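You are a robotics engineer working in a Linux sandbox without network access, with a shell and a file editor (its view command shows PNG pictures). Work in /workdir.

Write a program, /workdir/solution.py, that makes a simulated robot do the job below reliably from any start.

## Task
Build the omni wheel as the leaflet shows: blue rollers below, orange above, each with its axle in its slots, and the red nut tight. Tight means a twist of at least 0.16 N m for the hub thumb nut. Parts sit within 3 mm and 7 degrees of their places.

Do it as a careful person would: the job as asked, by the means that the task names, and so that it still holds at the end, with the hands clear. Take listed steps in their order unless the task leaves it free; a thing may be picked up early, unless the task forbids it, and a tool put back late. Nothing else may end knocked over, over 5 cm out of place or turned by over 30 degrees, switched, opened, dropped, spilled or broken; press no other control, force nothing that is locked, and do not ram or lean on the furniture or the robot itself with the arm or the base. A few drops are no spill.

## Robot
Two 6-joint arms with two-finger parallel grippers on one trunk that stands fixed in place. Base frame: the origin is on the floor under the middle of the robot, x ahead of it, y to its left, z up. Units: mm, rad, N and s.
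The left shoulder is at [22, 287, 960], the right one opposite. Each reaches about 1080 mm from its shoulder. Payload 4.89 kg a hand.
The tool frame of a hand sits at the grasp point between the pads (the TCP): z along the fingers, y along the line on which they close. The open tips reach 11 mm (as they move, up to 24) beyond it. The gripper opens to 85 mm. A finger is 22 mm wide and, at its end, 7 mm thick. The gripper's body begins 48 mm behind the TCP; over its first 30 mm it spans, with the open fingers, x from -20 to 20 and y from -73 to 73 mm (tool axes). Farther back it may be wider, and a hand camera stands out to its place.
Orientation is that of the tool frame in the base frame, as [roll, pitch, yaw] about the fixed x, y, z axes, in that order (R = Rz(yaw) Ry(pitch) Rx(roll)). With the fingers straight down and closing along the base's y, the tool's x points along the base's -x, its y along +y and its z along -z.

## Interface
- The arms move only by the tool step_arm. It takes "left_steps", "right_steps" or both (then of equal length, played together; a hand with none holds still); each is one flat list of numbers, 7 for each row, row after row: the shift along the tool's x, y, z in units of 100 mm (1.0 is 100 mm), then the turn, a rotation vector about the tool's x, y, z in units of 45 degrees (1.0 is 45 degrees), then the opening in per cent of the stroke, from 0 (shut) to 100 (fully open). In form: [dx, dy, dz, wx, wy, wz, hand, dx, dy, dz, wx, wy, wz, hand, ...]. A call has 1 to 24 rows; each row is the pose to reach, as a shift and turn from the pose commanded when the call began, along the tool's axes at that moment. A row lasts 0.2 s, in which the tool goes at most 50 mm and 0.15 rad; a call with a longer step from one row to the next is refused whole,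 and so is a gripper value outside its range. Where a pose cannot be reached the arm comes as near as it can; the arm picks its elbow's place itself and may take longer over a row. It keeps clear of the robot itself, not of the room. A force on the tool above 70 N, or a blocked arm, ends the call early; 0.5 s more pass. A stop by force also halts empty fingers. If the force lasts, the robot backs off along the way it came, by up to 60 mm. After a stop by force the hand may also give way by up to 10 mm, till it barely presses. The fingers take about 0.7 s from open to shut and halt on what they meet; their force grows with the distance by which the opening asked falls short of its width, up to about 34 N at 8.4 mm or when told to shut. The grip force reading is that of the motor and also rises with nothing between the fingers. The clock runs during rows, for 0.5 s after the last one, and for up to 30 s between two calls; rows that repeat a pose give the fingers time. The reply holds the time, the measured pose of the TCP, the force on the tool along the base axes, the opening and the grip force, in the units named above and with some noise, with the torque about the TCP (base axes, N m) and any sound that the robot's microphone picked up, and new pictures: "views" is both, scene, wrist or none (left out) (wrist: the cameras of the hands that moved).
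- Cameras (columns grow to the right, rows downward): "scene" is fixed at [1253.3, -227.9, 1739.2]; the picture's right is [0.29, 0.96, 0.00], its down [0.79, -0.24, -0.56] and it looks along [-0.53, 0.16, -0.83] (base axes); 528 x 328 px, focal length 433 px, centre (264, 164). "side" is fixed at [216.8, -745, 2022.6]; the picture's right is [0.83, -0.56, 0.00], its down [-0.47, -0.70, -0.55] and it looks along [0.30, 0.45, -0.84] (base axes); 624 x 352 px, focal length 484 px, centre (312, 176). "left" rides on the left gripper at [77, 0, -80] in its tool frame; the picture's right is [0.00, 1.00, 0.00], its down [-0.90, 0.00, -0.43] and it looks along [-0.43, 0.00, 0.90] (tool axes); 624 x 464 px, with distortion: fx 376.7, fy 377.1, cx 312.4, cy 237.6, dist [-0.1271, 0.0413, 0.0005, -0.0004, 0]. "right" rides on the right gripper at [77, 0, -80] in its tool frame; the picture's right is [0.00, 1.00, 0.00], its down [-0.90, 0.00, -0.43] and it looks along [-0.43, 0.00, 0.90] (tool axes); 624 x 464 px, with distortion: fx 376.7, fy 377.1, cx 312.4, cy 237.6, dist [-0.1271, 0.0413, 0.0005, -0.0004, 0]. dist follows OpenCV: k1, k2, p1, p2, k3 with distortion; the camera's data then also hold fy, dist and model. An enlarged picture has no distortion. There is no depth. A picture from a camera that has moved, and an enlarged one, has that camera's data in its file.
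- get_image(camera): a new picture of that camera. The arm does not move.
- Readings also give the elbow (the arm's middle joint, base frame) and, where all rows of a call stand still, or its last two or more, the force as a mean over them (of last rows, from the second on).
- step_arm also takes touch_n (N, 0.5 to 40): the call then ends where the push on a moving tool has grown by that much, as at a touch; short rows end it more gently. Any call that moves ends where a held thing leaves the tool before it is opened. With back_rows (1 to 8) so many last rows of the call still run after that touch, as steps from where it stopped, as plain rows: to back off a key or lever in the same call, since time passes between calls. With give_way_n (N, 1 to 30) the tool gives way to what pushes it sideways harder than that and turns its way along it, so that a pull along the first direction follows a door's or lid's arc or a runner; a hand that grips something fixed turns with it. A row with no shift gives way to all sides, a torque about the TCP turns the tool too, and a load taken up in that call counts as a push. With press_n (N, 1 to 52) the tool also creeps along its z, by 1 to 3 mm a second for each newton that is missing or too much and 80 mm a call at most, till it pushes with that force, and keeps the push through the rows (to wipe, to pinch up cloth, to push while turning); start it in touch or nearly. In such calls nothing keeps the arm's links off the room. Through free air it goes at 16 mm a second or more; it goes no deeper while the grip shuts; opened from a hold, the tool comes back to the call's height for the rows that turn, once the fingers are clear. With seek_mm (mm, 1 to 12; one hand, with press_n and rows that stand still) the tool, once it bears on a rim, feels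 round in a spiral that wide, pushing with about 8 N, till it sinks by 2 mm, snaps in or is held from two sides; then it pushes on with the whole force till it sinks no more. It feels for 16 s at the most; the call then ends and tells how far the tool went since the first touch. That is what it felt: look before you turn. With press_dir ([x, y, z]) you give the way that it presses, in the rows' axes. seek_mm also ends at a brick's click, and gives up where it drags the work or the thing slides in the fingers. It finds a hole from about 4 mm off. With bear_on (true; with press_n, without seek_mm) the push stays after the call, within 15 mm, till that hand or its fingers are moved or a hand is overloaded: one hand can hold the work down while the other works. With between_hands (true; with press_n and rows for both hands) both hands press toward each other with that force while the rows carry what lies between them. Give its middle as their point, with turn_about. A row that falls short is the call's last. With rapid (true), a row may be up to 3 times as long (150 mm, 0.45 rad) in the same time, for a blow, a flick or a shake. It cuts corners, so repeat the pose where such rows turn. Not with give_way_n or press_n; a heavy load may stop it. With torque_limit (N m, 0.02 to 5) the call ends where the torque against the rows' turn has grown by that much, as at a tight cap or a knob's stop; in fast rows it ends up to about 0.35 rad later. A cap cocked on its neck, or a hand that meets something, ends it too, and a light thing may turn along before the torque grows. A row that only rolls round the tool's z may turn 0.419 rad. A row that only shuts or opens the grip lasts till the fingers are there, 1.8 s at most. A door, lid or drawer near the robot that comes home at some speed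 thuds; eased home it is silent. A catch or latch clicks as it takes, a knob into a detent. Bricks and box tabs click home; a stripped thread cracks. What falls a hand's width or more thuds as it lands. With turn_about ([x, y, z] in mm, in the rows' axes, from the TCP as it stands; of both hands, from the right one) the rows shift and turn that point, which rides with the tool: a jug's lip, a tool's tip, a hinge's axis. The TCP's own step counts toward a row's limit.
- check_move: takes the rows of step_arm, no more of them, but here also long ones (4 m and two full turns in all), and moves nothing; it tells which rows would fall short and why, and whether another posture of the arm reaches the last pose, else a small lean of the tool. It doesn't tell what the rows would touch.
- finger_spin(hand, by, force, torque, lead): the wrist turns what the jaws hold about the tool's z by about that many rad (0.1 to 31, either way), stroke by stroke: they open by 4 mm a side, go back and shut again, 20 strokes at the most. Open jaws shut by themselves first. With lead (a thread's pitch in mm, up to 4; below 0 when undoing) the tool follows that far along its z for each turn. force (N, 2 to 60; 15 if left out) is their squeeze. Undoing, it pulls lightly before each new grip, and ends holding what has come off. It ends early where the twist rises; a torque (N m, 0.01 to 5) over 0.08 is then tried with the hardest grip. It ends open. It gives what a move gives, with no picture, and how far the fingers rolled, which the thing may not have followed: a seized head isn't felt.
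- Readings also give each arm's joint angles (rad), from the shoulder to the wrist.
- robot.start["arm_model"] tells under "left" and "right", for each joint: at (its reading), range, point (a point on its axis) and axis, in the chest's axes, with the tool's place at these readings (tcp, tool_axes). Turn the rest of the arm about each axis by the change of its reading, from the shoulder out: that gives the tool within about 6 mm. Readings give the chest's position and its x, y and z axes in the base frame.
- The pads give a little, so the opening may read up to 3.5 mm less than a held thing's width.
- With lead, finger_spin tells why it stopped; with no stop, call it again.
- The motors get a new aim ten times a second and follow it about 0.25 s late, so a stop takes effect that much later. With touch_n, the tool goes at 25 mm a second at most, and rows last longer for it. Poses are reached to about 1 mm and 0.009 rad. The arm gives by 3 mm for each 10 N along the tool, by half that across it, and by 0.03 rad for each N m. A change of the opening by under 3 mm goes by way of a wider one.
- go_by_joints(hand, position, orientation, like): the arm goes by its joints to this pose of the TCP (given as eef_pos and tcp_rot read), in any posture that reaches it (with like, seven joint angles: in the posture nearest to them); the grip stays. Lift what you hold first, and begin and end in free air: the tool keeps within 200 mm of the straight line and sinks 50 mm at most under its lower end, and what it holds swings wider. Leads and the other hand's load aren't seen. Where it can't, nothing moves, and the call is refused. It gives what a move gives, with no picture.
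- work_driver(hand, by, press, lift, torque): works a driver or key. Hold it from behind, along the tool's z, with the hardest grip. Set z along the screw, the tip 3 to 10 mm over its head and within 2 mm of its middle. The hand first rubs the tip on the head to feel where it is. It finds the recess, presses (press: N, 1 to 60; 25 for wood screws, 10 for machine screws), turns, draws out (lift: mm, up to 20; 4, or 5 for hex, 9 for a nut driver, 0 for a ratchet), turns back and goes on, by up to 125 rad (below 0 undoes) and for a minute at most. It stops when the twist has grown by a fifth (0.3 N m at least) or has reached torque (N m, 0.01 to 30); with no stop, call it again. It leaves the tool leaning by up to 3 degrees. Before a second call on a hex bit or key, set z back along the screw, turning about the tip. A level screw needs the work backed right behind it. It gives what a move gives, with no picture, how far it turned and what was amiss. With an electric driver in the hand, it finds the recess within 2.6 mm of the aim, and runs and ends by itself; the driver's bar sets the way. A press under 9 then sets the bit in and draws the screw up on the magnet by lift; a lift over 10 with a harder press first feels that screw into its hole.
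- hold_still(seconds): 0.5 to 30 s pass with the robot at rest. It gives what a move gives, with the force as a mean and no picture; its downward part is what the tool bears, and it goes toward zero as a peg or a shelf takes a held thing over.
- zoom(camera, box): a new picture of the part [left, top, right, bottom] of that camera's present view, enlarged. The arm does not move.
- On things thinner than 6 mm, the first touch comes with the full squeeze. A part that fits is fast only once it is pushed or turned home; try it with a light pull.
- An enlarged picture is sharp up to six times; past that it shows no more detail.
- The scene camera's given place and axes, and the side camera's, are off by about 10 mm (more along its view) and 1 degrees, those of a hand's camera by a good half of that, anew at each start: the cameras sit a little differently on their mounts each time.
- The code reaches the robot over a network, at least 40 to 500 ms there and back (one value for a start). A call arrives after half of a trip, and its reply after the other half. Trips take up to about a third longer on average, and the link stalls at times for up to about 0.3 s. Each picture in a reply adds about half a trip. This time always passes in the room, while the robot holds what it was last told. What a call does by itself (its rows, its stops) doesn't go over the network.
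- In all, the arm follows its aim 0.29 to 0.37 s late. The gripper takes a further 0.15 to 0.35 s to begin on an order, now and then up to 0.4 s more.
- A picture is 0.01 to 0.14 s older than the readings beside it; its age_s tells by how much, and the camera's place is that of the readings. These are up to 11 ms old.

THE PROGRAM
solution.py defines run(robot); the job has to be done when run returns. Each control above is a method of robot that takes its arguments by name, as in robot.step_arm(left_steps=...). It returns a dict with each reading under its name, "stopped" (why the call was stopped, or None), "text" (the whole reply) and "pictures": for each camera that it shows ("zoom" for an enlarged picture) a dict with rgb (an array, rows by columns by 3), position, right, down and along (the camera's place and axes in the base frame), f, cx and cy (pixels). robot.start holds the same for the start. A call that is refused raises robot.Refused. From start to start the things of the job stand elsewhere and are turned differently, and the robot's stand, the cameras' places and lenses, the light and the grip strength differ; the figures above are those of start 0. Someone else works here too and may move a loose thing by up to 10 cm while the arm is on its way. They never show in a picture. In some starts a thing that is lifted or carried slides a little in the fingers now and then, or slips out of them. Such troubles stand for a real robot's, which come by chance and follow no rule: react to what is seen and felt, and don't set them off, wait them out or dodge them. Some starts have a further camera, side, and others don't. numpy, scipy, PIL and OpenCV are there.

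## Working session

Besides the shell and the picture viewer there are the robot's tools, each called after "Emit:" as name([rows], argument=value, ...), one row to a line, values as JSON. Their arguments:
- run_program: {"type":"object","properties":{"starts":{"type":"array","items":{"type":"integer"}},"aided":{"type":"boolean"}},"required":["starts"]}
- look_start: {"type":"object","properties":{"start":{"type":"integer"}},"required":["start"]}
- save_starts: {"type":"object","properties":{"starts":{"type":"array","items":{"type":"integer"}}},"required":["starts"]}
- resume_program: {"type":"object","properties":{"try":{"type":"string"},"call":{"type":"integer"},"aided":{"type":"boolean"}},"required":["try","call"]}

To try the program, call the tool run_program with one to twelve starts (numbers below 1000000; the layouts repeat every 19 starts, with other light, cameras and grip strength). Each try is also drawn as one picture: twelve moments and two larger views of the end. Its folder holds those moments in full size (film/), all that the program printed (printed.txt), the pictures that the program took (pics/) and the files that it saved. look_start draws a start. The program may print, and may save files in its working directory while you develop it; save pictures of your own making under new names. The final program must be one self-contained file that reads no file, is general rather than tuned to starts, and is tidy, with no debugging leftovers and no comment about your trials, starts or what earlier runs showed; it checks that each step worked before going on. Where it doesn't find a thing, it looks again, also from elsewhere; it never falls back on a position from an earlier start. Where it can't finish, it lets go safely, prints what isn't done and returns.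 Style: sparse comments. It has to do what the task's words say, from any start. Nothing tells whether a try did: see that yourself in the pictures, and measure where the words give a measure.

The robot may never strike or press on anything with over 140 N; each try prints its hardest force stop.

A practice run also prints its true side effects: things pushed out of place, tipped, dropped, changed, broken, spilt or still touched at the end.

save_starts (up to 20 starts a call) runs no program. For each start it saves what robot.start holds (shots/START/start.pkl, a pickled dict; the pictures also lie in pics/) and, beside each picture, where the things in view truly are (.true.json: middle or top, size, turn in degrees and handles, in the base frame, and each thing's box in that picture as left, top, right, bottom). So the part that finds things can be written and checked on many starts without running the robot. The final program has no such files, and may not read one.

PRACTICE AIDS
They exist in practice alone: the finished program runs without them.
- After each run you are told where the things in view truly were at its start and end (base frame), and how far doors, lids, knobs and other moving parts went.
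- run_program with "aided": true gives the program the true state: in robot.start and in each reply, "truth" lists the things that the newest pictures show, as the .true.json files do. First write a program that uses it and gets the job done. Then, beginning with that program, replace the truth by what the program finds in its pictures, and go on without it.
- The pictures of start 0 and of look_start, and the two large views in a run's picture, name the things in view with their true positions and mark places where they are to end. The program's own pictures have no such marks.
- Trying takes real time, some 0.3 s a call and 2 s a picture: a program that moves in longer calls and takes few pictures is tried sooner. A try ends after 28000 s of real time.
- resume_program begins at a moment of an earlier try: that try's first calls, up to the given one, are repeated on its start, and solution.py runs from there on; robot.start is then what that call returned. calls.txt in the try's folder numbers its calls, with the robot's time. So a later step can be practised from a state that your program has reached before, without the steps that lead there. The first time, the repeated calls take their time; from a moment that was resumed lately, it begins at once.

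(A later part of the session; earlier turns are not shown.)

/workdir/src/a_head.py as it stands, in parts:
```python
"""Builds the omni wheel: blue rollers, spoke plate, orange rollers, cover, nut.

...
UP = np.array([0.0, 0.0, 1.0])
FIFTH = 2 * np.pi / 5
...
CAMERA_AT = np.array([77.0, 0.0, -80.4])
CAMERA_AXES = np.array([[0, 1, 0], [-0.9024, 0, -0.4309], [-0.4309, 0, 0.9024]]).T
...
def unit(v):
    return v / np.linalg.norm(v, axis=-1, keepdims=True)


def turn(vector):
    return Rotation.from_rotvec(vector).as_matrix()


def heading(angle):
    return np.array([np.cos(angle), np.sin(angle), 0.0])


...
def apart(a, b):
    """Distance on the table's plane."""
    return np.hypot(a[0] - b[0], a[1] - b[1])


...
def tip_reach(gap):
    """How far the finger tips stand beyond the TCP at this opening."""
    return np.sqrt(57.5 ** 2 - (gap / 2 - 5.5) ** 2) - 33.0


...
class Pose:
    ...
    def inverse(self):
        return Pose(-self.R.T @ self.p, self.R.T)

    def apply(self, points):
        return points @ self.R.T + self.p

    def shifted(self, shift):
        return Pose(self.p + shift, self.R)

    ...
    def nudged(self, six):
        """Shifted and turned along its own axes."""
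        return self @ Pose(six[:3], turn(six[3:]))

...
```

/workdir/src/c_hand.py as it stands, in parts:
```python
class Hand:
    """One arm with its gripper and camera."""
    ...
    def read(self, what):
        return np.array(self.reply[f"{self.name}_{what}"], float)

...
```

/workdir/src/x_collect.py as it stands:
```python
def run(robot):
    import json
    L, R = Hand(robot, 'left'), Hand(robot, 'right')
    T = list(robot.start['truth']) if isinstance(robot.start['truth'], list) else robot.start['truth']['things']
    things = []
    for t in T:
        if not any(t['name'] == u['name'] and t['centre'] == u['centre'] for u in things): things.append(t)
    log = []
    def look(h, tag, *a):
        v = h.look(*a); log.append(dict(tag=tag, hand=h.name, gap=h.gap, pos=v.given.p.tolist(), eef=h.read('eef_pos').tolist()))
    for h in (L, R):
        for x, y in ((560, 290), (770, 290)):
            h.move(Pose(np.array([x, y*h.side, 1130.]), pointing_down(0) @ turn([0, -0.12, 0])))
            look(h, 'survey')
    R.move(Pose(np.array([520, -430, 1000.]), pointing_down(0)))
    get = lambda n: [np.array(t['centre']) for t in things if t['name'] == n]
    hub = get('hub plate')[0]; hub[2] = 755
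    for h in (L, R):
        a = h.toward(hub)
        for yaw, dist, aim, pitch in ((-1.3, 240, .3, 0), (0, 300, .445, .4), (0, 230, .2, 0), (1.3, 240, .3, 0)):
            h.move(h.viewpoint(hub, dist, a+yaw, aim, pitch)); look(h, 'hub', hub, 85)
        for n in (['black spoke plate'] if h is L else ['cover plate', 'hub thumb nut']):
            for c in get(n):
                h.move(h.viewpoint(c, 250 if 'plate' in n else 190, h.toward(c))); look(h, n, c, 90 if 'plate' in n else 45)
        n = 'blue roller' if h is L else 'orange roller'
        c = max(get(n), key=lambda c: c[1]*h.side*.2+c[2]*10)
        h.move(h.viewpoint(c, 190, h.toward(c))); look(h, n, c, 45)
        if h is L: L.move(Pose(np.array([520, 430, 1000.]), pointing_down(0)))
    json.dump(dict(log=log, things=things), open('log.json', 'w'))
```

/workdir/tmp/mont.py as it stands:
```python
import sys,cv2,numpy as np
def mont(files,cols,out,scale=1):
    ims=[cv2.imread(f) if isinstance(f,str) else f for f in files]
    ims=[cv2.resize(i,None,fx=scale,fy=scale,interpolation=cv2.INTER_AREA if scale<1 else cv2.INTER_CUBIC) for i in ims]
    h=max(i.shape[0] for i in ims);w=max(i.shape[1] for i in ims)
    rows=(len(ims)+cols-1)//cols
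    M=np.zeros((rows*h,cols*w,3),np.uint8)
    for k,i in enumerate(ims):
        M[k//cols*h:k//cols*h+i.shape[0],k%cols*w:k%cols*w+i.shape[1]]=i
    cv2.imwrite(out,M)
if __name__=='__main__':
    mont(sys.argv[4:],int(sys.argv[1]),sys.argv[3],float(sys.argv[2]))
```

View /workdir/tmp/m1.png

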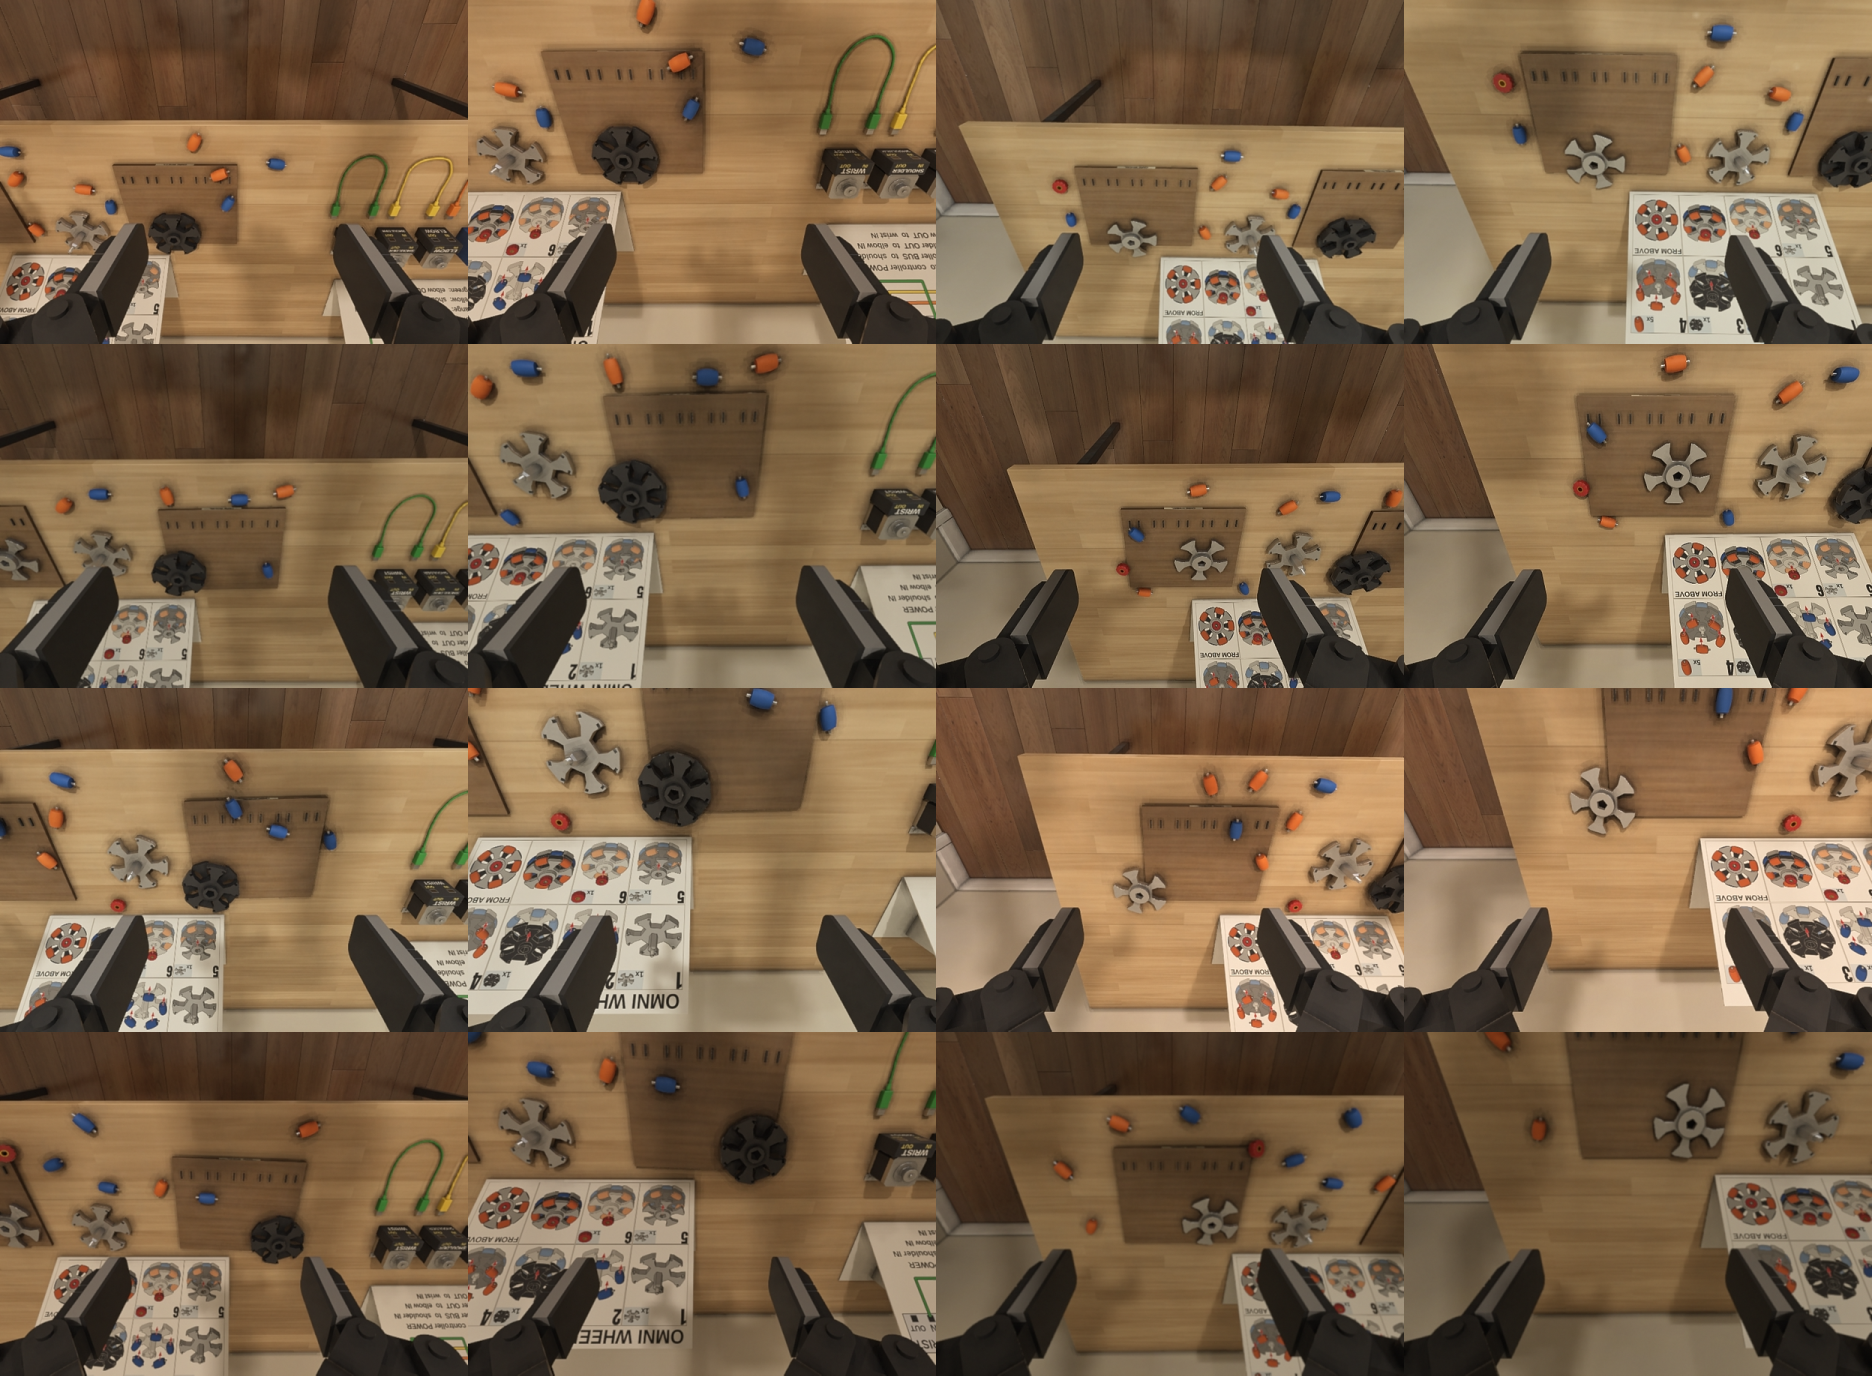

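```bash
cd /workdir; cat > src/b_view.py <<'E'
class View:
    """A picture from a hand camera, with its geometry."""

    def __init__(self, picture, hand, gap):
        self.hand, self.gap = hand, gap
        self.rgb = np.asarray(picture["rgb"], np.float32)
        self.f, self.centre = picture["f"], np.array([picture["cx"], picture["cy"]])
        axes = np.array([picture["right"], picture["down"], picture["along"]]).T
        self.given = Pose(np.array(picture["position"], float), Rotation.from_matrix(axes).as_matrix())
        self.tool = self.given @ Pose(CAMERA_AT, CAMERA_AXES).inverse()
        self.camera = self.given.nudged(hand.mount)
        self.free = self.clear_of_fingers()

    def project(self, points, camera=None):
        q = (camera or self.camera).inverse().apply(points)
        return q[..., :2] / np.maximum(q[..., 2:], 5.0) * self.f + self.centre

    def rays(self, pixels, camera=None):
        flat = (pixels - self.centre) / self.f
        return unit(np.concatenate([flat, np.ones_like(flat[..., :1])], -1)) @ (camera or self.camera).R.T

    def on_plane(self, pixels, plane, camera=None):
        """Where the pixels' rays meet the xy plane of a pose, in that pose's own axes."""
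        camera = camera or self.camera
        eye, rays = plane.inverse().apply(camera.p), self.rays(pixels, camera) @ plane.R
        return eye + rays * (-eye[2] / np.minimum(rays[..., 2:], -1e-3))

    def on_level(self, pixels, z):
        return self.on_plane(pixels, Pose(UP * z, np.eye(3))) + UP * z

    def scale(self, point):
        """Pixels to the mm at a point."""
        return self.f / np.linalg.norm(point - self.camera.p)

    def clear_of_fingers(self):
        free = np.ones(self.rgb.shape[:2], np.uint8)
        inner, tip = self.gap / 2, tip_reach(self.gap)
        slack = 0.7 if self.hand.calibrated else 9.0
        pieces = (
            [(11, inner, inner + 7.5, tip), (11, inner, inner + 7.5, tip - 38)],
            [(8, inner + 7, inner + 11, tip - 3), (8, inner + 7, inner + 17, tip - 38)],
            [(14, inner + 1, inner + 24, tip - 40), (20, inner + 1, inner + 32, tip - 50),
             (20, 5, 70, tip - 95)],
        )
        for side in (-1, 1):
            for piece in pieces:
                corners = [(sx * (x + slack), side * y, z + dz) for x, y0, y1, z in piece for sx in (-1, 1)
                           for y in (y0 - slack, y1 + slack) for dz in (-slack, slack)]
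                pixels = self.project(self.tool.apply(np.array(corners)))
                cv2.fillConvexPoly(free, cv2.convexHull(np.int32(pixels.clip(-5000, 5000))), 0)
        return free

    def sample(self, image, pixels):
        """The image at the pixels (rows x columns x 2); NaN outside it and on the fingers."""
        pixels = pixels.astype(np.float32)
        values = cv2.remap(np.asarray(image, np.float32), pixels, None, cv2.INTER_LINEAR,
                           borderMode=cv2.BORDER_REPLICATE)
        values[cv2.remap(self.free, pixels, None, cv2.INTER_NEAREST) == 0] = np.nan
        return values

    def tones(self, rgb=None):
        """Log brightness, red over green and green over blue, all zero on the bare table."""
        r, g, b = np.moveaxis(np.log((self.rgb if rgb is None else rgb) + 8) - self.hand.tint, -1, 0)
        return np.stack([(r + g + b) / 3, r - g, g - b], -1)


def grid(centre, half_x, half_y, cell):
    """Level points round a centre, x along the first index and y along the second."""
    x, y = np.meshgrid(np.arange(-half_x, half_x + 1e-6, cell), np.arange(-half_y, half_y + 1e-6, cell), indexing="ij")
    return np.stack([x, y, np.zeros_like(x)], -1) + centre


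E
cat > tmp/off.py <<'E'
import json,glob,pickle,sys,os,types
import numpy as np,cv2
sys.path.insert(0,'/workdir/tmp')
from mont import mont
np.set_printoptions(suppress=True,linewidth=200,precision=2)
S=types.ModuleType('sol');sys.modules['sol']=S
src=''.join(open(f).read() for f in sorted(glob.glob('/workdir/src/[a-w]_*.py')))
open('/workdir/tmp/_sol.py','w').write(src)
exec(compile(src,'/workdir/tmp/_sol.py','exec'),S.__dict__)
globals().update({k:v for k,v in S.__dict__.items() if not k.startswith('__')})
def pic(f):
    d=json.load(open(f[:-4]+'.json'));d['rgb']=cv2.imread(f)[...,::-1];return d
def hands(start=0):
    r=types.SimpleNamespace(start=pickle.load(open(f'/workdir/shots/{start%19}/start.pkl','rb')))
    return {n:Hand(r,n) for n in ('left','right')}
def load(run):
    J=json.load(open(run+'/log.json'));fs=sorted(glob.glob(run+'/pics/*_zoom.png'))
    assert len(fs)==len(J['log'])
    return [(l,pic(f)) for l,f in zip(J['log'],fs)],J.get('things')
E
cat > tmp/t1.py <<'E'
from off import *
for run in sorted(glob.glob('runs/005*')):
    L,T=load(run);H=hands()
    for n,h in H.items():
        V=[View(p,h,l['gap']) for l,p in L if l['hand']==n and l['tag']=='survey']
        G=grid(np.array([800,0,740.]),150,500,8)
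        c=np.concatenate([v.sample(v.rgb,v.project(G)).reshape(-1,3) for v in V]);c=np.log(c[np.isfinite(c[:,0])]+8)
        w=c[(c[:,0]-c[:,2]>0.35)&(c[:,0]-c[:,1]<.5)];w=w[w.mean(1)>np.median(w.mean(1))]
        h.tint=np.median(w,0);out={}
        for t in T:
            for v in V:
                X=np.array(t['centre'],float)
                if 'roller' in t['name']: X=X+[[0,0,6]]
                elif 'nut' in t['name']: X=X+[[-10,0,8],[0,10,8]]
                elif 'hub pl' in t['name']: X=X*[1,1,0]+[[-18,0,755]]
                elif 'cover pl' in t['name']: X=X+[[-15,0,10]]
                elif 'spoke pl' in t['name']: X=X+[[-22,0,8]]
                elif 'board' in t['name']: X=X+[[-40,0,2],[0,90,2],[0,-90,2]]
                else: continue
                q=v.sample(v.tones(),v.project(X)[None])[0]
                out.setdefault(t['name'].replace('omni ','').replace(' roller','').replace('hub thumb ','').replace(' plate','').split()[-1],[]).extend(q[np.isfinite(q[:,0])])
        print(run[9:],n[0],np.exp(h.tint).round(),' '.join(k+str(np.median(v,0)) for k,v in sorted(out.items()) if len(v)))
E
python3 tmp/t1.py
```

```text
start0 l [175. 140.  94.] blue[-0.54 -0.08 -0.28] board[-0.47  0.06  0.  ] hub[-0.39 -0.14 -0.26] orange[-0.28  0.26  0.19] spoke[-1.24 -0.14 -0.27]
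start0 r [166. 133.  92.] blue[-0.33 -0.59 -0.79] board[-0.47  0.06 -0.01] cover[ 0.07 -0.13 -0.21] hub[-0.   -0.13 -0.21] nut[-0.47  0.76 -0.16] orange[-0.27  0.46  0.35]
start10 l [159. 131.  92.] blue[-0.69 -0.38 -0.65] board[-0.46  0.05 -0.  ] cover[-0.06 -0.14 -0.21] hub[-0.12 -0.12 -0.22] orange[-0.64  0.22  0.15] spoke[-1.15 -0.15 -0.3 ]
start10 r [173. 141.  98.] blue[-0.43 -0.62 -0.79] board[-0.44  0.05 -0.01] cover[ 0.07 -0.13 -0.21] hub[-0.09 -0.13 -0.2 ] nut[-0.7   0.84 -0.12] orange[-0.25  0.45  0.35] spoke[-1.04 -0.13 -0.25]
start14 l [179. 146. 103.] blue[-0.79 -0.38 -0.64] board[-0.48  0.04 -0.  ] hub[-0.11 -0.13 -0.22] nut[-0.38  0.58 -0.05] orange[-0.25  0.39  0.36] spoke[-1.14 -0.14 -0.26]
start14 r [204. 158. 110.] blue[-0.48 -0.59 -0.75] board[-0.45  0.06 -0.  ] cover[ 0.06 -0.14 -0.21] hub[-0.01 -0.13 -0.2 ] nut[-0.23  0.29 -0.04] orange[-0.25  0.4   0.35]
start15 l [151. 118.  80.] blue[-0.33 -0.58 -0.79] board[-0.56  0.04 -0.02] cover[ 0.03 -0.13 -0.21] hub[-0.01 -0.13 -0.21] nut[-0.6   0.69 -0.1 ] orange[-0.34  0.48  0.33] spoke[-1.31 -0.14 -0.26]
start15 r [133. 105.  72.] blue[-0.45 -0.61 -0.79] board[-0.37  0.04 -0.02] cover[ 0.06 -0.13 -0.22] hub[-0.13 -0.13 -0.21] nut[-0.59  0.29  0.09] orange[-0.46  0.5   0.35]
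start7 l [188. 146. 100.] blue[-0.5  -0.56 -0.76] board[-0.34  0.06 -0.  ] hub[-0.2  -0.12 -0.19] orange[-0.27  0.4   0.37] spoke[-0.94 -0.13 -0.24]
start7 r [185. 156. 111.] blue[-0.36 -0.56 -0.74] board[-0.36  0.07  0.  ] cover[ 0.03 -0.12 -0.21] hub[ 0.01 -0.13 -0.2 ] nut[-0.61  0.7  -0.13] orange[-0.18  0.37  0.32] spoke[-0.82 -0.13 -0.23]
start8 l [163. 126.  86.] blue[-0.29 -0.55 -0.78] board[-0.41  0.04 -0.02] hub[-0.06 -0.13 -0.2 ] nut[-0.46  0.58 -0.09] orange[-0.23  0.44  0.36] spoke[-1.51 -0.12 -0.25]
start8 r [156. 133.  95.] blue[-0.33 -0.01 -0.05] board[-0.39  0.04 -0.01] cover[-0.35 -0.14 -0.23] hub[-0.05 -0.13 -0.21] nut[-0.26  0.38 -0.06] orange[-0.35  0.49  0.3 ]
```

```bash
cd /workdir; cat > src/b0_parts.py <<'E'
def star(wall, slots):
    """Outline of a plate's top face; its x axis runs through a roller pocket."""
    slot = [(50.15, wall), (50.15, 23.2), (54.85, 23.2), (54.85, wall)] if slots else []
    half = [(26.05, 11.45), (40.05, wall), *slot, (58.25, wall), (57.05, 25.5)]
    pocket = np.array([(u, -v, 0) for u, v in half[::-1]] + [(u, v, 0) for u, v in half])
    return np.concatenate([pocket @ turn(UP * k * FIFTH).T for k in range(5)])


def ring(radius, count, z=0.0):
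    return np.array([radius * heading(a) + UP * z for a in np.arange(count) * 2 * np.pi / count])


class Plate:
    """A five-armed plate. Its pose is that of the middle of its top face."""

    def __init__(self, name, thickness, wall, slots, boss_radius=0.0, boss_height=0.0, black=False):
        self.name, self.thickness, self.black = name, thickness, black
        self.boss_radius, self.boss_height = boss_radius, boss_height
        self.outline = star(wall, slots)
        loops = [self.outline]
        if boss_radius:
            loops += [ring(boss_radius, 36, boss_height), ring(10.3, 5, boss_height)[::-1]]
        points, normals = [], []
        for loop in loops:
            for a, b in zip(loop, np.roll(loop, -1, 0)):
                length = np.linalg.norm(b - a)
                spots = np.linspace(1.0, length - 1.0, int(length / 1.6)) if length > 3.3 else [length / 2]
                points += [a + unit(b - a) * s for s in spots]
                normals += [np.cross(unit(b - a), UP)] * len(spots)
        self.points, self.normals = np.array(points), np.array(normals)
        self.face = np.concatenate([ring(r, 5) @ turn(UP * FIFTH / 2).T for r in (32, 38, 44, 50, 55)])

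    def shows(self, tones):
        bright, tint = tones[..., 0], tones[..., 1] + tones[..., 2]
        return (tint < -0.17) & (tint > -0.62) & ((bright < -0.65) if self.black else (bright > -0.65))


class Round:
    """A coloured body of revolution about the z axis of its pose, given by half its convex profile."""

    def __init__(self, name, profile, colour):
        self.name, self.colour = name, colour
        profile = np.array(profile, float)
        along = unit(np.diff(profile, axis=0))
        self.normals = np.c_[along[:, 1], -along[:, 0]]
        self.levels = (self.normals * profile[:-1]).sum(1)
        self.radius = profile[0, 0]

    def shows(self, tones):
        return self.colour(tones[..., 1], tones[..., 2])

    def miss(self, pose, eye, rays):
        """By how much each ray passes the body; below zero where it cuts through."""
        eye, rays = pose.inverse().apply(eye), rays @ pose.R
        best = -rays @ eye
        for span in (24.0, 3.0, 0.4):
            t = best[:, None] + np.linspace(-span, span, 17)
            q = eye + rays[:, None] * t[..., None]
            section = np.stack([np.hypot(q[..., 0], q[..., 1]), np.abs(q[..., 2])], -1)
            distance = (section @ self.normals.T - self.levels).max(-1)
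            best = t[np.arange(len(t)), distance.argmin(1)]
        return distance.min(1)


BARREL = [(11.0, 0), (10.9, 3.9), (10.55, 7.75), (9.95, 11.6), (9.1, 15.4), (4.0, 16.8), (0, 16.8)]
HUB = Plate("hub plate", 15.0, 17.15, True)
SPOKE = Plate("spoke plate", 24.2, 17.15, True, 15.0, 9.2, black=True)
COVER = Plate("cover plate", 9.7, 18.25, False, 22.0, 10.0)
BLUE = Round("blue roller", BARREL, lambda a, b: a + b < -0.8)
ORANGE = Round("orange roller", BARREL, lambda a, b: (a > 0.22) & (b > 0.1) & (a - b < 0.45) & (a + b > 0.45))
NUT = Round("thumb nut", [(15.85, 0), (15.85, 8.0), (0, 8.0)], lambda a, b: (a - b > 0.5) & (a > 0.35))
SEAT_RADIUS, SEAT_DEPTH = 52.5, 2.5
STUD_TOP = 56.5


E
cat > src/b_vision.py <<'E'
def is_wood(tones):
    return (np.abs(tones[..., 1] - 0.04) < 0.12) & (np.abs(tones[..., 2] - 0.02) < 0.12)


def is_bare_table(tones):
    return (tones[..., 0] > -0.24) & (np.abs(tones[..., 1]) < 0.06) & (np.abs(tones[..., 2]) < 0.09)


def table_tint(views, area):
    """Log colour of the lighter wood within the area."""
    colours = np.concatenate([v.sample(v.rgb, v.project(area)).reshape(-1, 3) for v in views])
    colours = np.log(colours[np.isfinite(colours[:, 0])] + 8)
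    warmth = colours[:, 0] - colours[:, 2]
    wood = colours[np.abs(warmth - np.median(warmth)) < 0.15]
    return np.median(wood[wood.mean(1) >= np.median(wood.mean(1))], axis=0)


def solve(residuals, start, spread, loose):
    """Robust least squares with a prior of the given spread round zero."""
    count = len(residuals(start))
    weight = np.sqrt(40.0 / max(count, 40))

    def cost(x):
        r = residuals(x) / loose
        return np.r_[weight * np.sign(r) * np.sqrt(np.log1p(r * r)), x / spread]

    fit = least_squares(cost, start, x_scale=spread, diff_step=None, max_nfev=25, ftol=1e-4)
    return fit.x


def plate_edges(view, plate, pose, reach):
    """For each outline point: the nearest edge's pixel, its strength, and whether the point is in view."""
    offsets = np.arange(-reach - 0.8, reach + 0.81, 0.1)
    pixels = view.project(pose.apply(plate.points[:, None] + plate.normals[:, None] * offsets[:, None]))
    rgb = view.sample(view.rgb, pixels)
    seen = np.isfinite(rgb).all((1, 2))
    face = view.sample(view.rgb, view.project(pose.apply(plate.face))[None])[0]
    face = face[np.isfinite(face[:, 0])]
    if len(face) < 3:
        return pixels[:, 0], np.zeros(len(pixels)), seen & False
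    face = np.median(face, axis=0)
    rgb = np.nan_to_num(rgb)
    blur = max(1.5, 8.0 / view.scale(pose.p))
    slope = gaussian_filter1d(rgb, blur, axis=1, order=1) * blur / (face.mean() + 8)
    strength = np.hypot(slope.mean(-1), 2 * (slope[..., 0] - slope[..., 2]))
    inner = view.tones(np.roll(rgb, 7, axis=1)) - view.tones(face)
    likeness = np.exp(-(inner[..., 0] / 0.5) ** 2 - ((inner[..., 1] + inner[..., 2]) / 0.2) ** 2)
    peak = (strength >= np.roll(strength, 1, 1)) & (strength >= np.roll(strength, -1, 1))
    score = np.sqrt(strength) * likeness * peak * (np.abs(offsets) <= reach) * np.exp(-0.5 * (offsets / reach) ** 2)
    rows, best = np.arange(len(score)), score.argmax(1)
    return pixels[rows, best], score[rows, best] * seen, seen


def edge_errors(view, plate, pose, pixels, chosen, camera=None):
    camera = camera or view.camera
    eye, rays = pose.inverse().apply(camera.p), view.rays(pixels[chosen], camera) @ pose.R
    points = plate.points[chosen]
    hits = eye + rays * ((points[:, 2] - eye[2]) / rays[:, 2])[:, None]
    return ((hits - points) * plate.normals[chosen]).sum(1)


LEVEL = np.array([20, 20, 10, 1e-3, 1e-3, 0.3])
TILTED = np.array([20, 20, 10, 0.1, 0.1, 0.3])


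def fit_plate(view, plate, start, spread=LEVEL, reaches=(3.0, 2.0, 1.2, 0.7)):
    """The plate's pose near `start`, and the share of its visible outline that fits."""
    x = np.zeros(6)
    for reach in reaches:
        pixels, score, seen = plate_edges(view, plate, start.nudged(x), reach)
        chosen = score > 0.08
        if chosen.sum() < 50:
            return start, 0.0
        x = solve(lambda x: edge_errors(view, plate, start.nudged(x), pixels, chosen), x, spread, reach / 5)
    pose = start.nudged(x)
    pixels, score, seen = plate_edges(view, plate, pose, 1.5)
    errors = edge_errors(view, plate, pose, pixels, score > 0.08)
    return pose, (np.abs(errors) < 0.35).sum() / max(seen.sum(), 150)


def spot_plates(view, plate, centre, half_x, half_y, cell=2.0):
    """Rough poses of what looks like the plate at the centre's height, with scores, best first."""
    points = grid(centre, half_x + 76, half_y + 76, cell)
    tones = view.sample(view.tones(), view.project(points))
    seen = np.isfinite(tones[..., 0])
    inside = np.where(seen, plate.shows(tones), 0.35).astype(np.float32)
    outside = np.where(seen, plate.shows(tones) | HUB.shows(tones), 0.35).astype(np.float32)
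    shape = grid(np.zeros(3), 76, 76, cell)
    radius, middle = np.linalg.norm(shape, axis=-1), len(shape) // 2
    yaws = [0.0] if plate.black else np.arange(0, FIFTH, FIFTH / 18)
    scores = []
    for yaw in yaws:
        body = np.float32(radius < 61)
        if not plate.black:
            corners = (plate.outline @ turn(UP * yaw).T)[:, 1::-1] / cell + middle
            body = cv2.fillPoly(body * 0, [np.int32(corners * 16)], 1.0, shift=4)
        rest = np.float32((radius < 72) & (body == 0))
        scores.append(cv2.matchTemplate(inside, body / body.sum(), cv2.TM_CCORR)
                      - cv2.matchTemplate(outside, rest / rest.sum(), cv2.TM_CCORR))
    best, which = np.max(scores, axis=0), np.argmax(scores, axis=0)
    found = []
    while best.max() > 0.3:
        i, j = np.unravel_index(best.argmax(), best.shape)
        found.append((float(best[i, j]), Pose(points[i + middle, j + middle], turn(UP * yaws[which[i, j]]))))
        cv2.circle(best, (int(j), int(i)), int(80 / cell), 0, -1)
    return found


def hole_depth(view, pose):
    """How much darker than the face the middle of a grey plate is: the cover has a hole there, the hub a post."""
    light = view.tones()[..., 0]
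    middle = view.sample(light, view.project(grid(pose.p + UP * COVER.boss_height, 10, 10, 1.0)))
    face = view.sample(light, view.project(pose.apply(COVER.face))[None])
    if np.isnan(middle).any() or np.isnan(face).all():
        return np.nan
    return np.nanmedian(face) - np.percentile(middle, 12)


def find_plate(view, plate, near, within=45.0, spread=TILTED):
    """The plate's pose if it shows within that distance of the point, else None."""
    fits = []
    for _, rough in spot_plates(view, plate, near, within, within, 1.0 if within < 60 else 2.0)[:2]:
        starts = [rough]
        if plate.black:
            starts = [rough.nudged(np.r_[0, 0, 0, 0, 0, yaw]) for yaw in np.arange(0, FIFTH, FIFTH / 18)]
            starts = sorted(starts, key=lambda s: -plate_edges(view, plate, s, 3.0)[1].sum())[:3]
        for start in starts:
            for rise in (0.0, -7.0, 7.0):
                sight = start.p - view.camera.p
                fits.append(fit_plate(view, plate, start.shifted(sight * rise / sight[2]), spread, (4, 3, 2, 1.2, 0.7)))
                if fits[-1][1] > 0.72:
                    break
            if fits[-1][1] > 0.72:
                break
    if not plate.black:
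        fits = [f for f in fits if not (hole_depth(view, f[0]) > 0.8 if plate is HUB else hole_depth(view, f[0]) < 0.5)]
    pose, quality = max(fits, key=lambda f: f[1], default=(None, 0.0))
    return pose if quality > 0.5 else None


def fit_mount(sightings, hub):
    """The camera's true seat on the hand, from views of the hub; also the hub's pose and the worst misfit."""
    edges = []
    for view, pose in sightings:
        pixels, score, _ = plate_edges(view, HUB, pose, 0.7)
        edges.append((view, pixels, score > 0.08))

    def errors(x):
        return [edge_errors(v, HUB, hub.nudged(x[6:]), pixels, chosen, v.given.nudged(x[:6])) for v, pixels, chosen in edges]

    spread = np.r_[[30.0] * 3, [0.05] * 3, [100.0] * 3, 0.1, 0.1, 0.5]
    x = np.zeros(12)
    for loose in (5.0, 0.25):
        x = solve(lambda x: np.concatenate(errors(x)), x, spread, loose)
    return x[:6], hub.nudged(x[6:]), max(np.median(np.abs(e)) for e in errors(x))


def blobs(view, part, z):
    """Patches of the part's colour that are large enough: (place at height z, area in mm^2, mask)."""
    mask = np.uint8(part.shows(view.tones())) & view.free
    mask = cv2.morphologyEx(mask, cv2.MORPH_OPEN, np.ones((3, 3), np.uint8))
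    count, labels, stats, centres = cv2.connectedComponentsWithStats(mask)
    found = []
    for k in range(1, count):
        place = view.on_level(centres[k], z)
        cosine = unit(place - view.camera.p) @ view.camera.axis
        area = stats[k, cv2.CC_STAT_AREA] * cosine ** 3 / view.scale(place) ** 2
        if area > 120 and stats[k, cv2.CC_STAT_AREA] > 25:
            found.append((place, area, np.uint8(labels == k)))
    return found


def lies_on_wood(view, mask):
    rim = (cv2.dilate(mask, np.ones((15, 15), np.uint8)) > cv2.dilate(mask, np.ones((5, 5), np.uint8))) & (view.free > 0)
    return rim.any() and is_wood(view.tones()[rim]).mean() > 0.4


def silhouette(view, mask):
    """Rays that graze a coloured patch, where its rim is not cut by the fingers or the picture's edge."""
    contour = max(cv2.findContours(mask, cv2.RETR_EXTERNAL, cv2.CHAIN_APPROX_NONE)[0], key=len)
    smooth = gaussian_filter1d(contour[:, 0].astype(float), 3, axis=0, mode="wrap")
    along = unit(np.roll(smooth, -2, 0) - np.roll(smooth, 2, 0) + 1e-9)
    every = max(1, len(smooth) // 160)
    offsets = np.arange(-7, 7.01, 0.2)
    pixels = (smooth[:, None] + np.c_[-along[:, 1], along[:, 0]][:, None] * offsets[:, None])[::every]
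    rgb = view.sample(view.rgb, pixels)
    seen = np.isfinite(rgb[:, 15:-15]).all((1, 2))
    slope = np.linalg.norm(gaussian_filter1d(np.nan_to_num(rgb), 4, axis=1, order=1), axis=-1)
    slope *= np.isfinite(gaussian_filter1d(rgb[..., 0], 4, axis=1, truncate=2.5)) * (np.abs(offsets) < 3.5)
    return view.rays(pixels[np.arange(len(pixels)), slope.argmax(1)][seen])


def fit_round(part, sightings, start, spread):
    """The pose near `start` that fits silhouettes [(view, rays)], and the share of the rays that agree."""
    def misses(x):
        return np.concatenate([part.miss(start.nudged(np.r_[x, 0]), v.camera.p, rays) for v, rays in sightings])

    if sum(len(rays) for _, rays in sightings) < 25:
        return start, 0.0
    x = np.zeros(5)
    for loose in (2.0, 0.6, 0.2):
        x = solve(misses, x, np.array(spread), loose)
    return start.nudged(np.r_[x, 0]), float((np.abs(misses(x)) < 0.35).mean())


def lying(place, yaw):
    """Pose of a round part on its side, with its axis along `yaw` and its x axis up."""
    return Pose(place, np.c_[UP, heading(yaw - np.pi / 2), heading(yaw)])


def find_round(view, part, near, within, shunned=()):
    """Pose and silhouette of the loose part that is nearest to the point, else None."""
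    patches = [b for b in blobs(view, part, near[2]) if apart(b[0], near) < within and b[1] > 250]
    patches = [b for b in patches if all(apart(b[0], other) > 12 for other in shunned)]
    for place, _, mask in sorted(patches, key=lambda b: apart(b[0], near)):
        sighting = (view, silhouette(view, mask))
        starts = [(lying(place, yaw), (8, 20, 20, 1.0, 0.25)) for yaw in np.arange(3) * np.pi / 3]
        if part is NUT:
            starts.insert(0, (Pose(place, np.eye(3)), (20, 20, 8, 0.25, 0.25)))
        best = (None, 0.0)
        for start, spread in starts:
            best = max(best, fit_round(part, [sighting], start, spread), key=lambda f: f[1])
            if best[1] > 0.85:
                break
        if best[1] > 0.55:
            return best[0], sighting
    return None


E
cat > tmp/t2.py <<'E'
from off import *
import time
for run in sorted(glob.glob('runs/005*')):
    L,T=load(run);H=hands();print(run)
    tr=lambda n:[np.array(t['centre'],float) for t in T if t['name']==n]
    for n,h in H.items():
        t0=time.time()
        V=[View(p,h,l['gap']) for l,p in L if l['hand']==n and l['tag']=='survey']
        h.tint=table_tint(V,grid(np.array([800,0,740.]),150,500,8))
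        for v in V:
            print('  ',n,'grey',[(round(s,2),*p.p[:2].round().tolist(),round(float(hole_depth(v,p)),2)) for s,p in spot_plates(v,HUB,np.array([780,0,756.]),320,680)],'black',[(round(s,2),*p.p[:2].round().tolist()) for s,p in spot_plates(v,SPOKE,np.array([780,0,765.]),320,680)],
              [(part.name[0],[(int(min(apart(b[0],c) for c in tr(part.name if part is not NUT else 'hub thumb nut'))),int(b[1])) for b in blobs(v,part,754) if lies_on_wood(v,b[2])]) for part in (BLUE,ORANGE,NUT)])
        hub=tr('hub plate')[0];hub[2]=755
        V=[View(p,h,l['gap']) for l,p in L if l['hand']==n and l['tag']=='hub']
        Sg=[(v,find_plate(v,HUB,hub)) for v in V]
        q=[round(fit_plate(v,HUB,p,TILTED,(0.7,))[1],2) if p else None for v,p in Sg]
        Sg=[s for s in Sg if s[1]]
        h.mount,hp,worst=fit_mount(Sg,Sg[0][1]);h.calibrated=True
        print('   mount',h.mount*[1,1,1,1000,1000,1000],hp.p,hp.axis*1000,round(worst,3),q,round(time.time()-t0,1))
        for l,p in L:
            if l['hand']!=n or l['tag'] in('hub','survey'): continue
            v=View(p,h,l['gap']);c=min(tr(l['tag']),key=lambda c:np.linalg.norm(v.project(c)-[312,230]));t0=time.time()
            if 'plate' in l['tag']:
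                pl=SPOKE if 'spoke' in l['tag'] else COVER
                f=find_plate(v,pl,np.array([c[0]+10,c[1]-10,740+4+pl.thickness]))
                print('     ',l['tag'],f and (f.p-c*[1,1,0],f.axis*1000,round(fit_plate(v,pl,f,TILTED,(.7,))[1],2)),round(time.time()-t0,1))
            else:
                part={'b':BLUE,'o':ORANGE,'h':NUT}[l['tag'][0]]
                f=find_round(v,part,np.array([*c[:2],754]),30)
                print('     ',l['tag'],f and (f[0].p-c,f[0].axis,round(fit_round(part,[f[1]],f[0],[9,9,9,1,1])[1],2)),round(time.time()-t0,1))
E
python3 tmp/t2.py 2>&1 | sed 's/np.float64//g; s/array//g' | cut -c1-330
```

```text
runs/005_start0
Traceback (most recent call last):
  File "/workdir/tmp/t2.py", line 11, in <module>
    print('  ',n,'grey',[(round(s,2),*p.p[:2].round().tolist(),round(float(hole_depth(v,p)),2)) for s,p in spot_plates(v,HUB,np.([780,0,756.]),320,680)],'black',[(round(s,2),*p.p[:2].round().tolist()) for s,p in spot_plates(v,SPOKE,np.([780,0,765.]),320,680)],
                                                                                                                         ^^^
NameError: name 'HUB' is not defined
```

```bash
cd /workdir; ls; ls src tmp runs; cat src/a_head.py; cat src/b0_parts.py
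```

```text
explore1.py
explore2.py
explore3.py
lib0.py
pics
runs
shots
solution.py
src
start0
tmp
runs:
002_start0
003_start0
004_start0
005_start0
005_start10
005_start14
005_start15
005_start7
005_start8

src:
a_head.py
b0_parts.py
b_view.py
b_vision.py
c_hand.py
x_collect.py

tmp:
_sol.py
cal0.pkl
calib0.py
calib1.py
calib2.py
calib3.py
calib4.py
calib5.py
kin.py
m1.png
m2.png
mont.py
off.py
t1.py
t2.py
x0.npy
x1.npy
"""Builds the omni wheel: blue rollers, spoke plate, orange rollers, cover, nut.

Lengths are in mm and angles in rad, in the base frame unless a name says otherwise.
"""
from dataclasses import dataclass

import cv2
import numpy as np
from scipy.ndimage import gaussian_filter1d
from scipy.optimize import least_squares
from scipy.spatial.transform import Rotation

UP = np.array([0.0, 0.0, 1.0])
FIFTH = 2 * np.pi / 5

ARM_SPAN, ARM_SIDESTEP, WRIST_LINK, HAND_LENGTH = 805.0, 134.0, 100.0, 242.0
CAMERA_AT = np.array([77.0, 0.0, -80.4])
CAMERA_AXES = np.array([[0, 1, 0], [-0.9024, 0, -0.4309], [-0.4309, 0, 0.9024]]).T


class Trouble(Exception):
    """A step went wrong in a way that a new look and a new attempt may mend."""


class GiveUp(Exception):
    """The job cannot be finished."""


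def unit(v):
    return v / np.linalg.norm(v, axis=-1, keepdims=True)


def turn(vector):
    return Rotation.from_rotvec(vector).as_matrix()


def heading(angle):
    return np.array([np.cos(angle), np.sin(angle), 0.0])


def bearing(v):
    return np.arctan2(v[1], v[0])


def wrap(angle, period=2 * np.pi):
    return (angle + period / 2) % period - period / 2


def apart(a, b):
    """Distance on the table's plane."""
    return np.hypot(a[0] - b[0], a[1] - b[1])


def slant(axis):
    return np.arccos(min(1.0, abs(axis[2])))


def pointing_down(yaw):
    """Tool axes with the fingers down and the camera looking along `yaw`."""
    return turn(UP * yaw) @ np.diag([-1.0, 1.0, -1.0])


def tip_reach(gap):
    """How far the finger tips stand beyond the TCP at this opening."""
    return np.sqrt(57.5 ** 2 - (gap / 2 - 5.5) ** 2) - 33.0


@dataclass
class Pose:
    p: np.ndarray
    R: np.ndarray

    def __matmul__(self, other):
        return Pose(self.p + self.R @ other.p, self.R @ other.R)

    def inverse(self):
        return Pose(-self.R.T @ self.p, self.R.T)

    def apply(self, points):
        return points @ self.R.T + self.p

    def shifted(self, shift):
        return Pose(self.p + shift, self.R)

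    def at_height(self, z):
        return Pose(np.array([self.p[0], self.p[1], z]), self.R)

    def turned(self, vector, about):
        R = turn(vector)
        return Pose(about + R @ (self.p - about), R @ self.R)

    def nudged(self, six):
        """Shifted and turned along its own axes."""
        return self @ Pose(six[:3], turn(six[3:]))

    @property
    def axis(self):
        return self.R[:, 2]

    @property
    def yaw(self):
        return bearing(self.R[:, 0])


def star(wall, slots):
    """Outline of a plate's top face; its x axis runs through a roller pocket."""
    slot = [(50.15, wall), (50.15, 23.2), (54.85, 23.2), (54.85, wall)] if slots else []
    half = [(26.05, 11.45), (40.05, wall), *slot, (58.25, wall), (57.05, 25.5)]
    pocket = np.array([(u, -v, 0) for u, v in half[::-1]] + [(u, v, 0) for u, v in half])
    return np.concatenate([pocket @ turn(UP * k * FIFTH).T for k in range(5)])


def ring(radius, count, z=0.0):
    return np.array([radius * heading(a) + UP * z for a in np.arange(count) * 2 * np.pi / count])


class Plate:
    """A five-armed plate. Its pose is that of the middle of its top face."""

    def __init__(self, name, thickness, wall, slots, boss_radius=0.0, boss_height=0.0, black=False):
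        self.name, self.thickness, self.black = name, thickness, black
        self.boss_radius, self.boss_height = boss_radius, boss_height
        self.outline = star(wall, slots)
        loops = [self.outline]
        if boss_radius:
            loops += [ring(boss_radius, 36, boss_height), ring(10.3, 5, boss_height)[::-1]]
        points, normals = [], []
        for loop in loops:
            for a, b in zip(loop, np.roll(loop, -1, 0)):
                length = np.linalg.norm(b - a)
                spots = np.linspace(1.0, length - 1.0, int(length / 1.6)) if length > 3.3 else [length / 2]
                points += [a + unit(b - a) * s for s in spots]
                normals += [np.cross(unit(b - a), UP)] * len(spots)
        self.points, self.normals = np.array(points), np.array(normals)
        self.face = np.concatenate([ring(r, 5) @ turn(UP * FIFTH / 2).T for r in (32, 38, 44, 50, 55)])

    def shows(self, tones):
        bright, tint = tones[..., 0], tones[..., 1] + tones[..., 2]
        return (tint < -0.17) & (tint > -0.62) & ((bright < -0.65) if self.black else (bright > -0.65))


class Round:
    """A coloured body of revolution about the z axis of its pose, given by half its convex profile."""

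    def __init__(self, name, profile, colour):
        self.name, self.colour = name, colour
        profile = np.array(profile, float)
        along = unit(np.diff(profile, axis=0))
        self.normals = np.c_[along[:, 1], -along[:, 0]]
        self.levels = (self.normals * profile[:-1]).sum(1)
        self.radius = profile[0, 0]

    def shows(self, tones):
        return self.colour(tones[..., 1], tones[..., 2])

    def miss(self, pose, eye, rays):
        """By how much each ray passes the body; below zero where it cuts through."""
        eye, rays = pose.inverse().apply(eye), rays @ pose.R
        best = -rays @ eye
        for span in (24.0, 3.0, 0.4):
            t = best[:, None] + np.linspace(-span, span, 17)
            q = eye + rays[:, None] * t[..., None]
            section = np.stack([np.hypot(q[..., 0], q[..., 1]), np.abs(q[..., 2])], -1)
            distance = (section @ self.normals.T - self.levels).max(-1)
            best = t[np.arange(len(t)), distance.argmin(1)]
        return distance.min(1)


BARREL = [(11.0, 0), (10.9, 3.9), (10.55, 7.75), (9.95, 11.6), (9.1, 15.4), (4.0, 16.8), (0, 16.8)]
HUB = Plate("hub plate", 15.0, 17.15, True)
SPOKE = Plate("spoke plate", 24.2, 17.15, True, 15.0, 9.2, black=True)
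COVER = Plate("cover plate", 9.7, 18.25, False, 22.0, 10.0)
BLUE = Round("blue roller", BARREL, lambda a, b: a + b < -0.8)
ORANGE = Round("orange roller", BARREL, lambda a, b: (a > 0.22) & (b > 0.1) & (a - b < 0.45) & (a + b > 0.45))
NUT = Round("thumb nut", [(15.85, 0), (15.85, 8.0), (0, 8.0)], lambda a, b: (a - b > 0.5) & (a > 0.35))
SEAT_RADIUS, SEAT_DEPTH = 52.5, 2.5
STUD_TOP = 56.5
```

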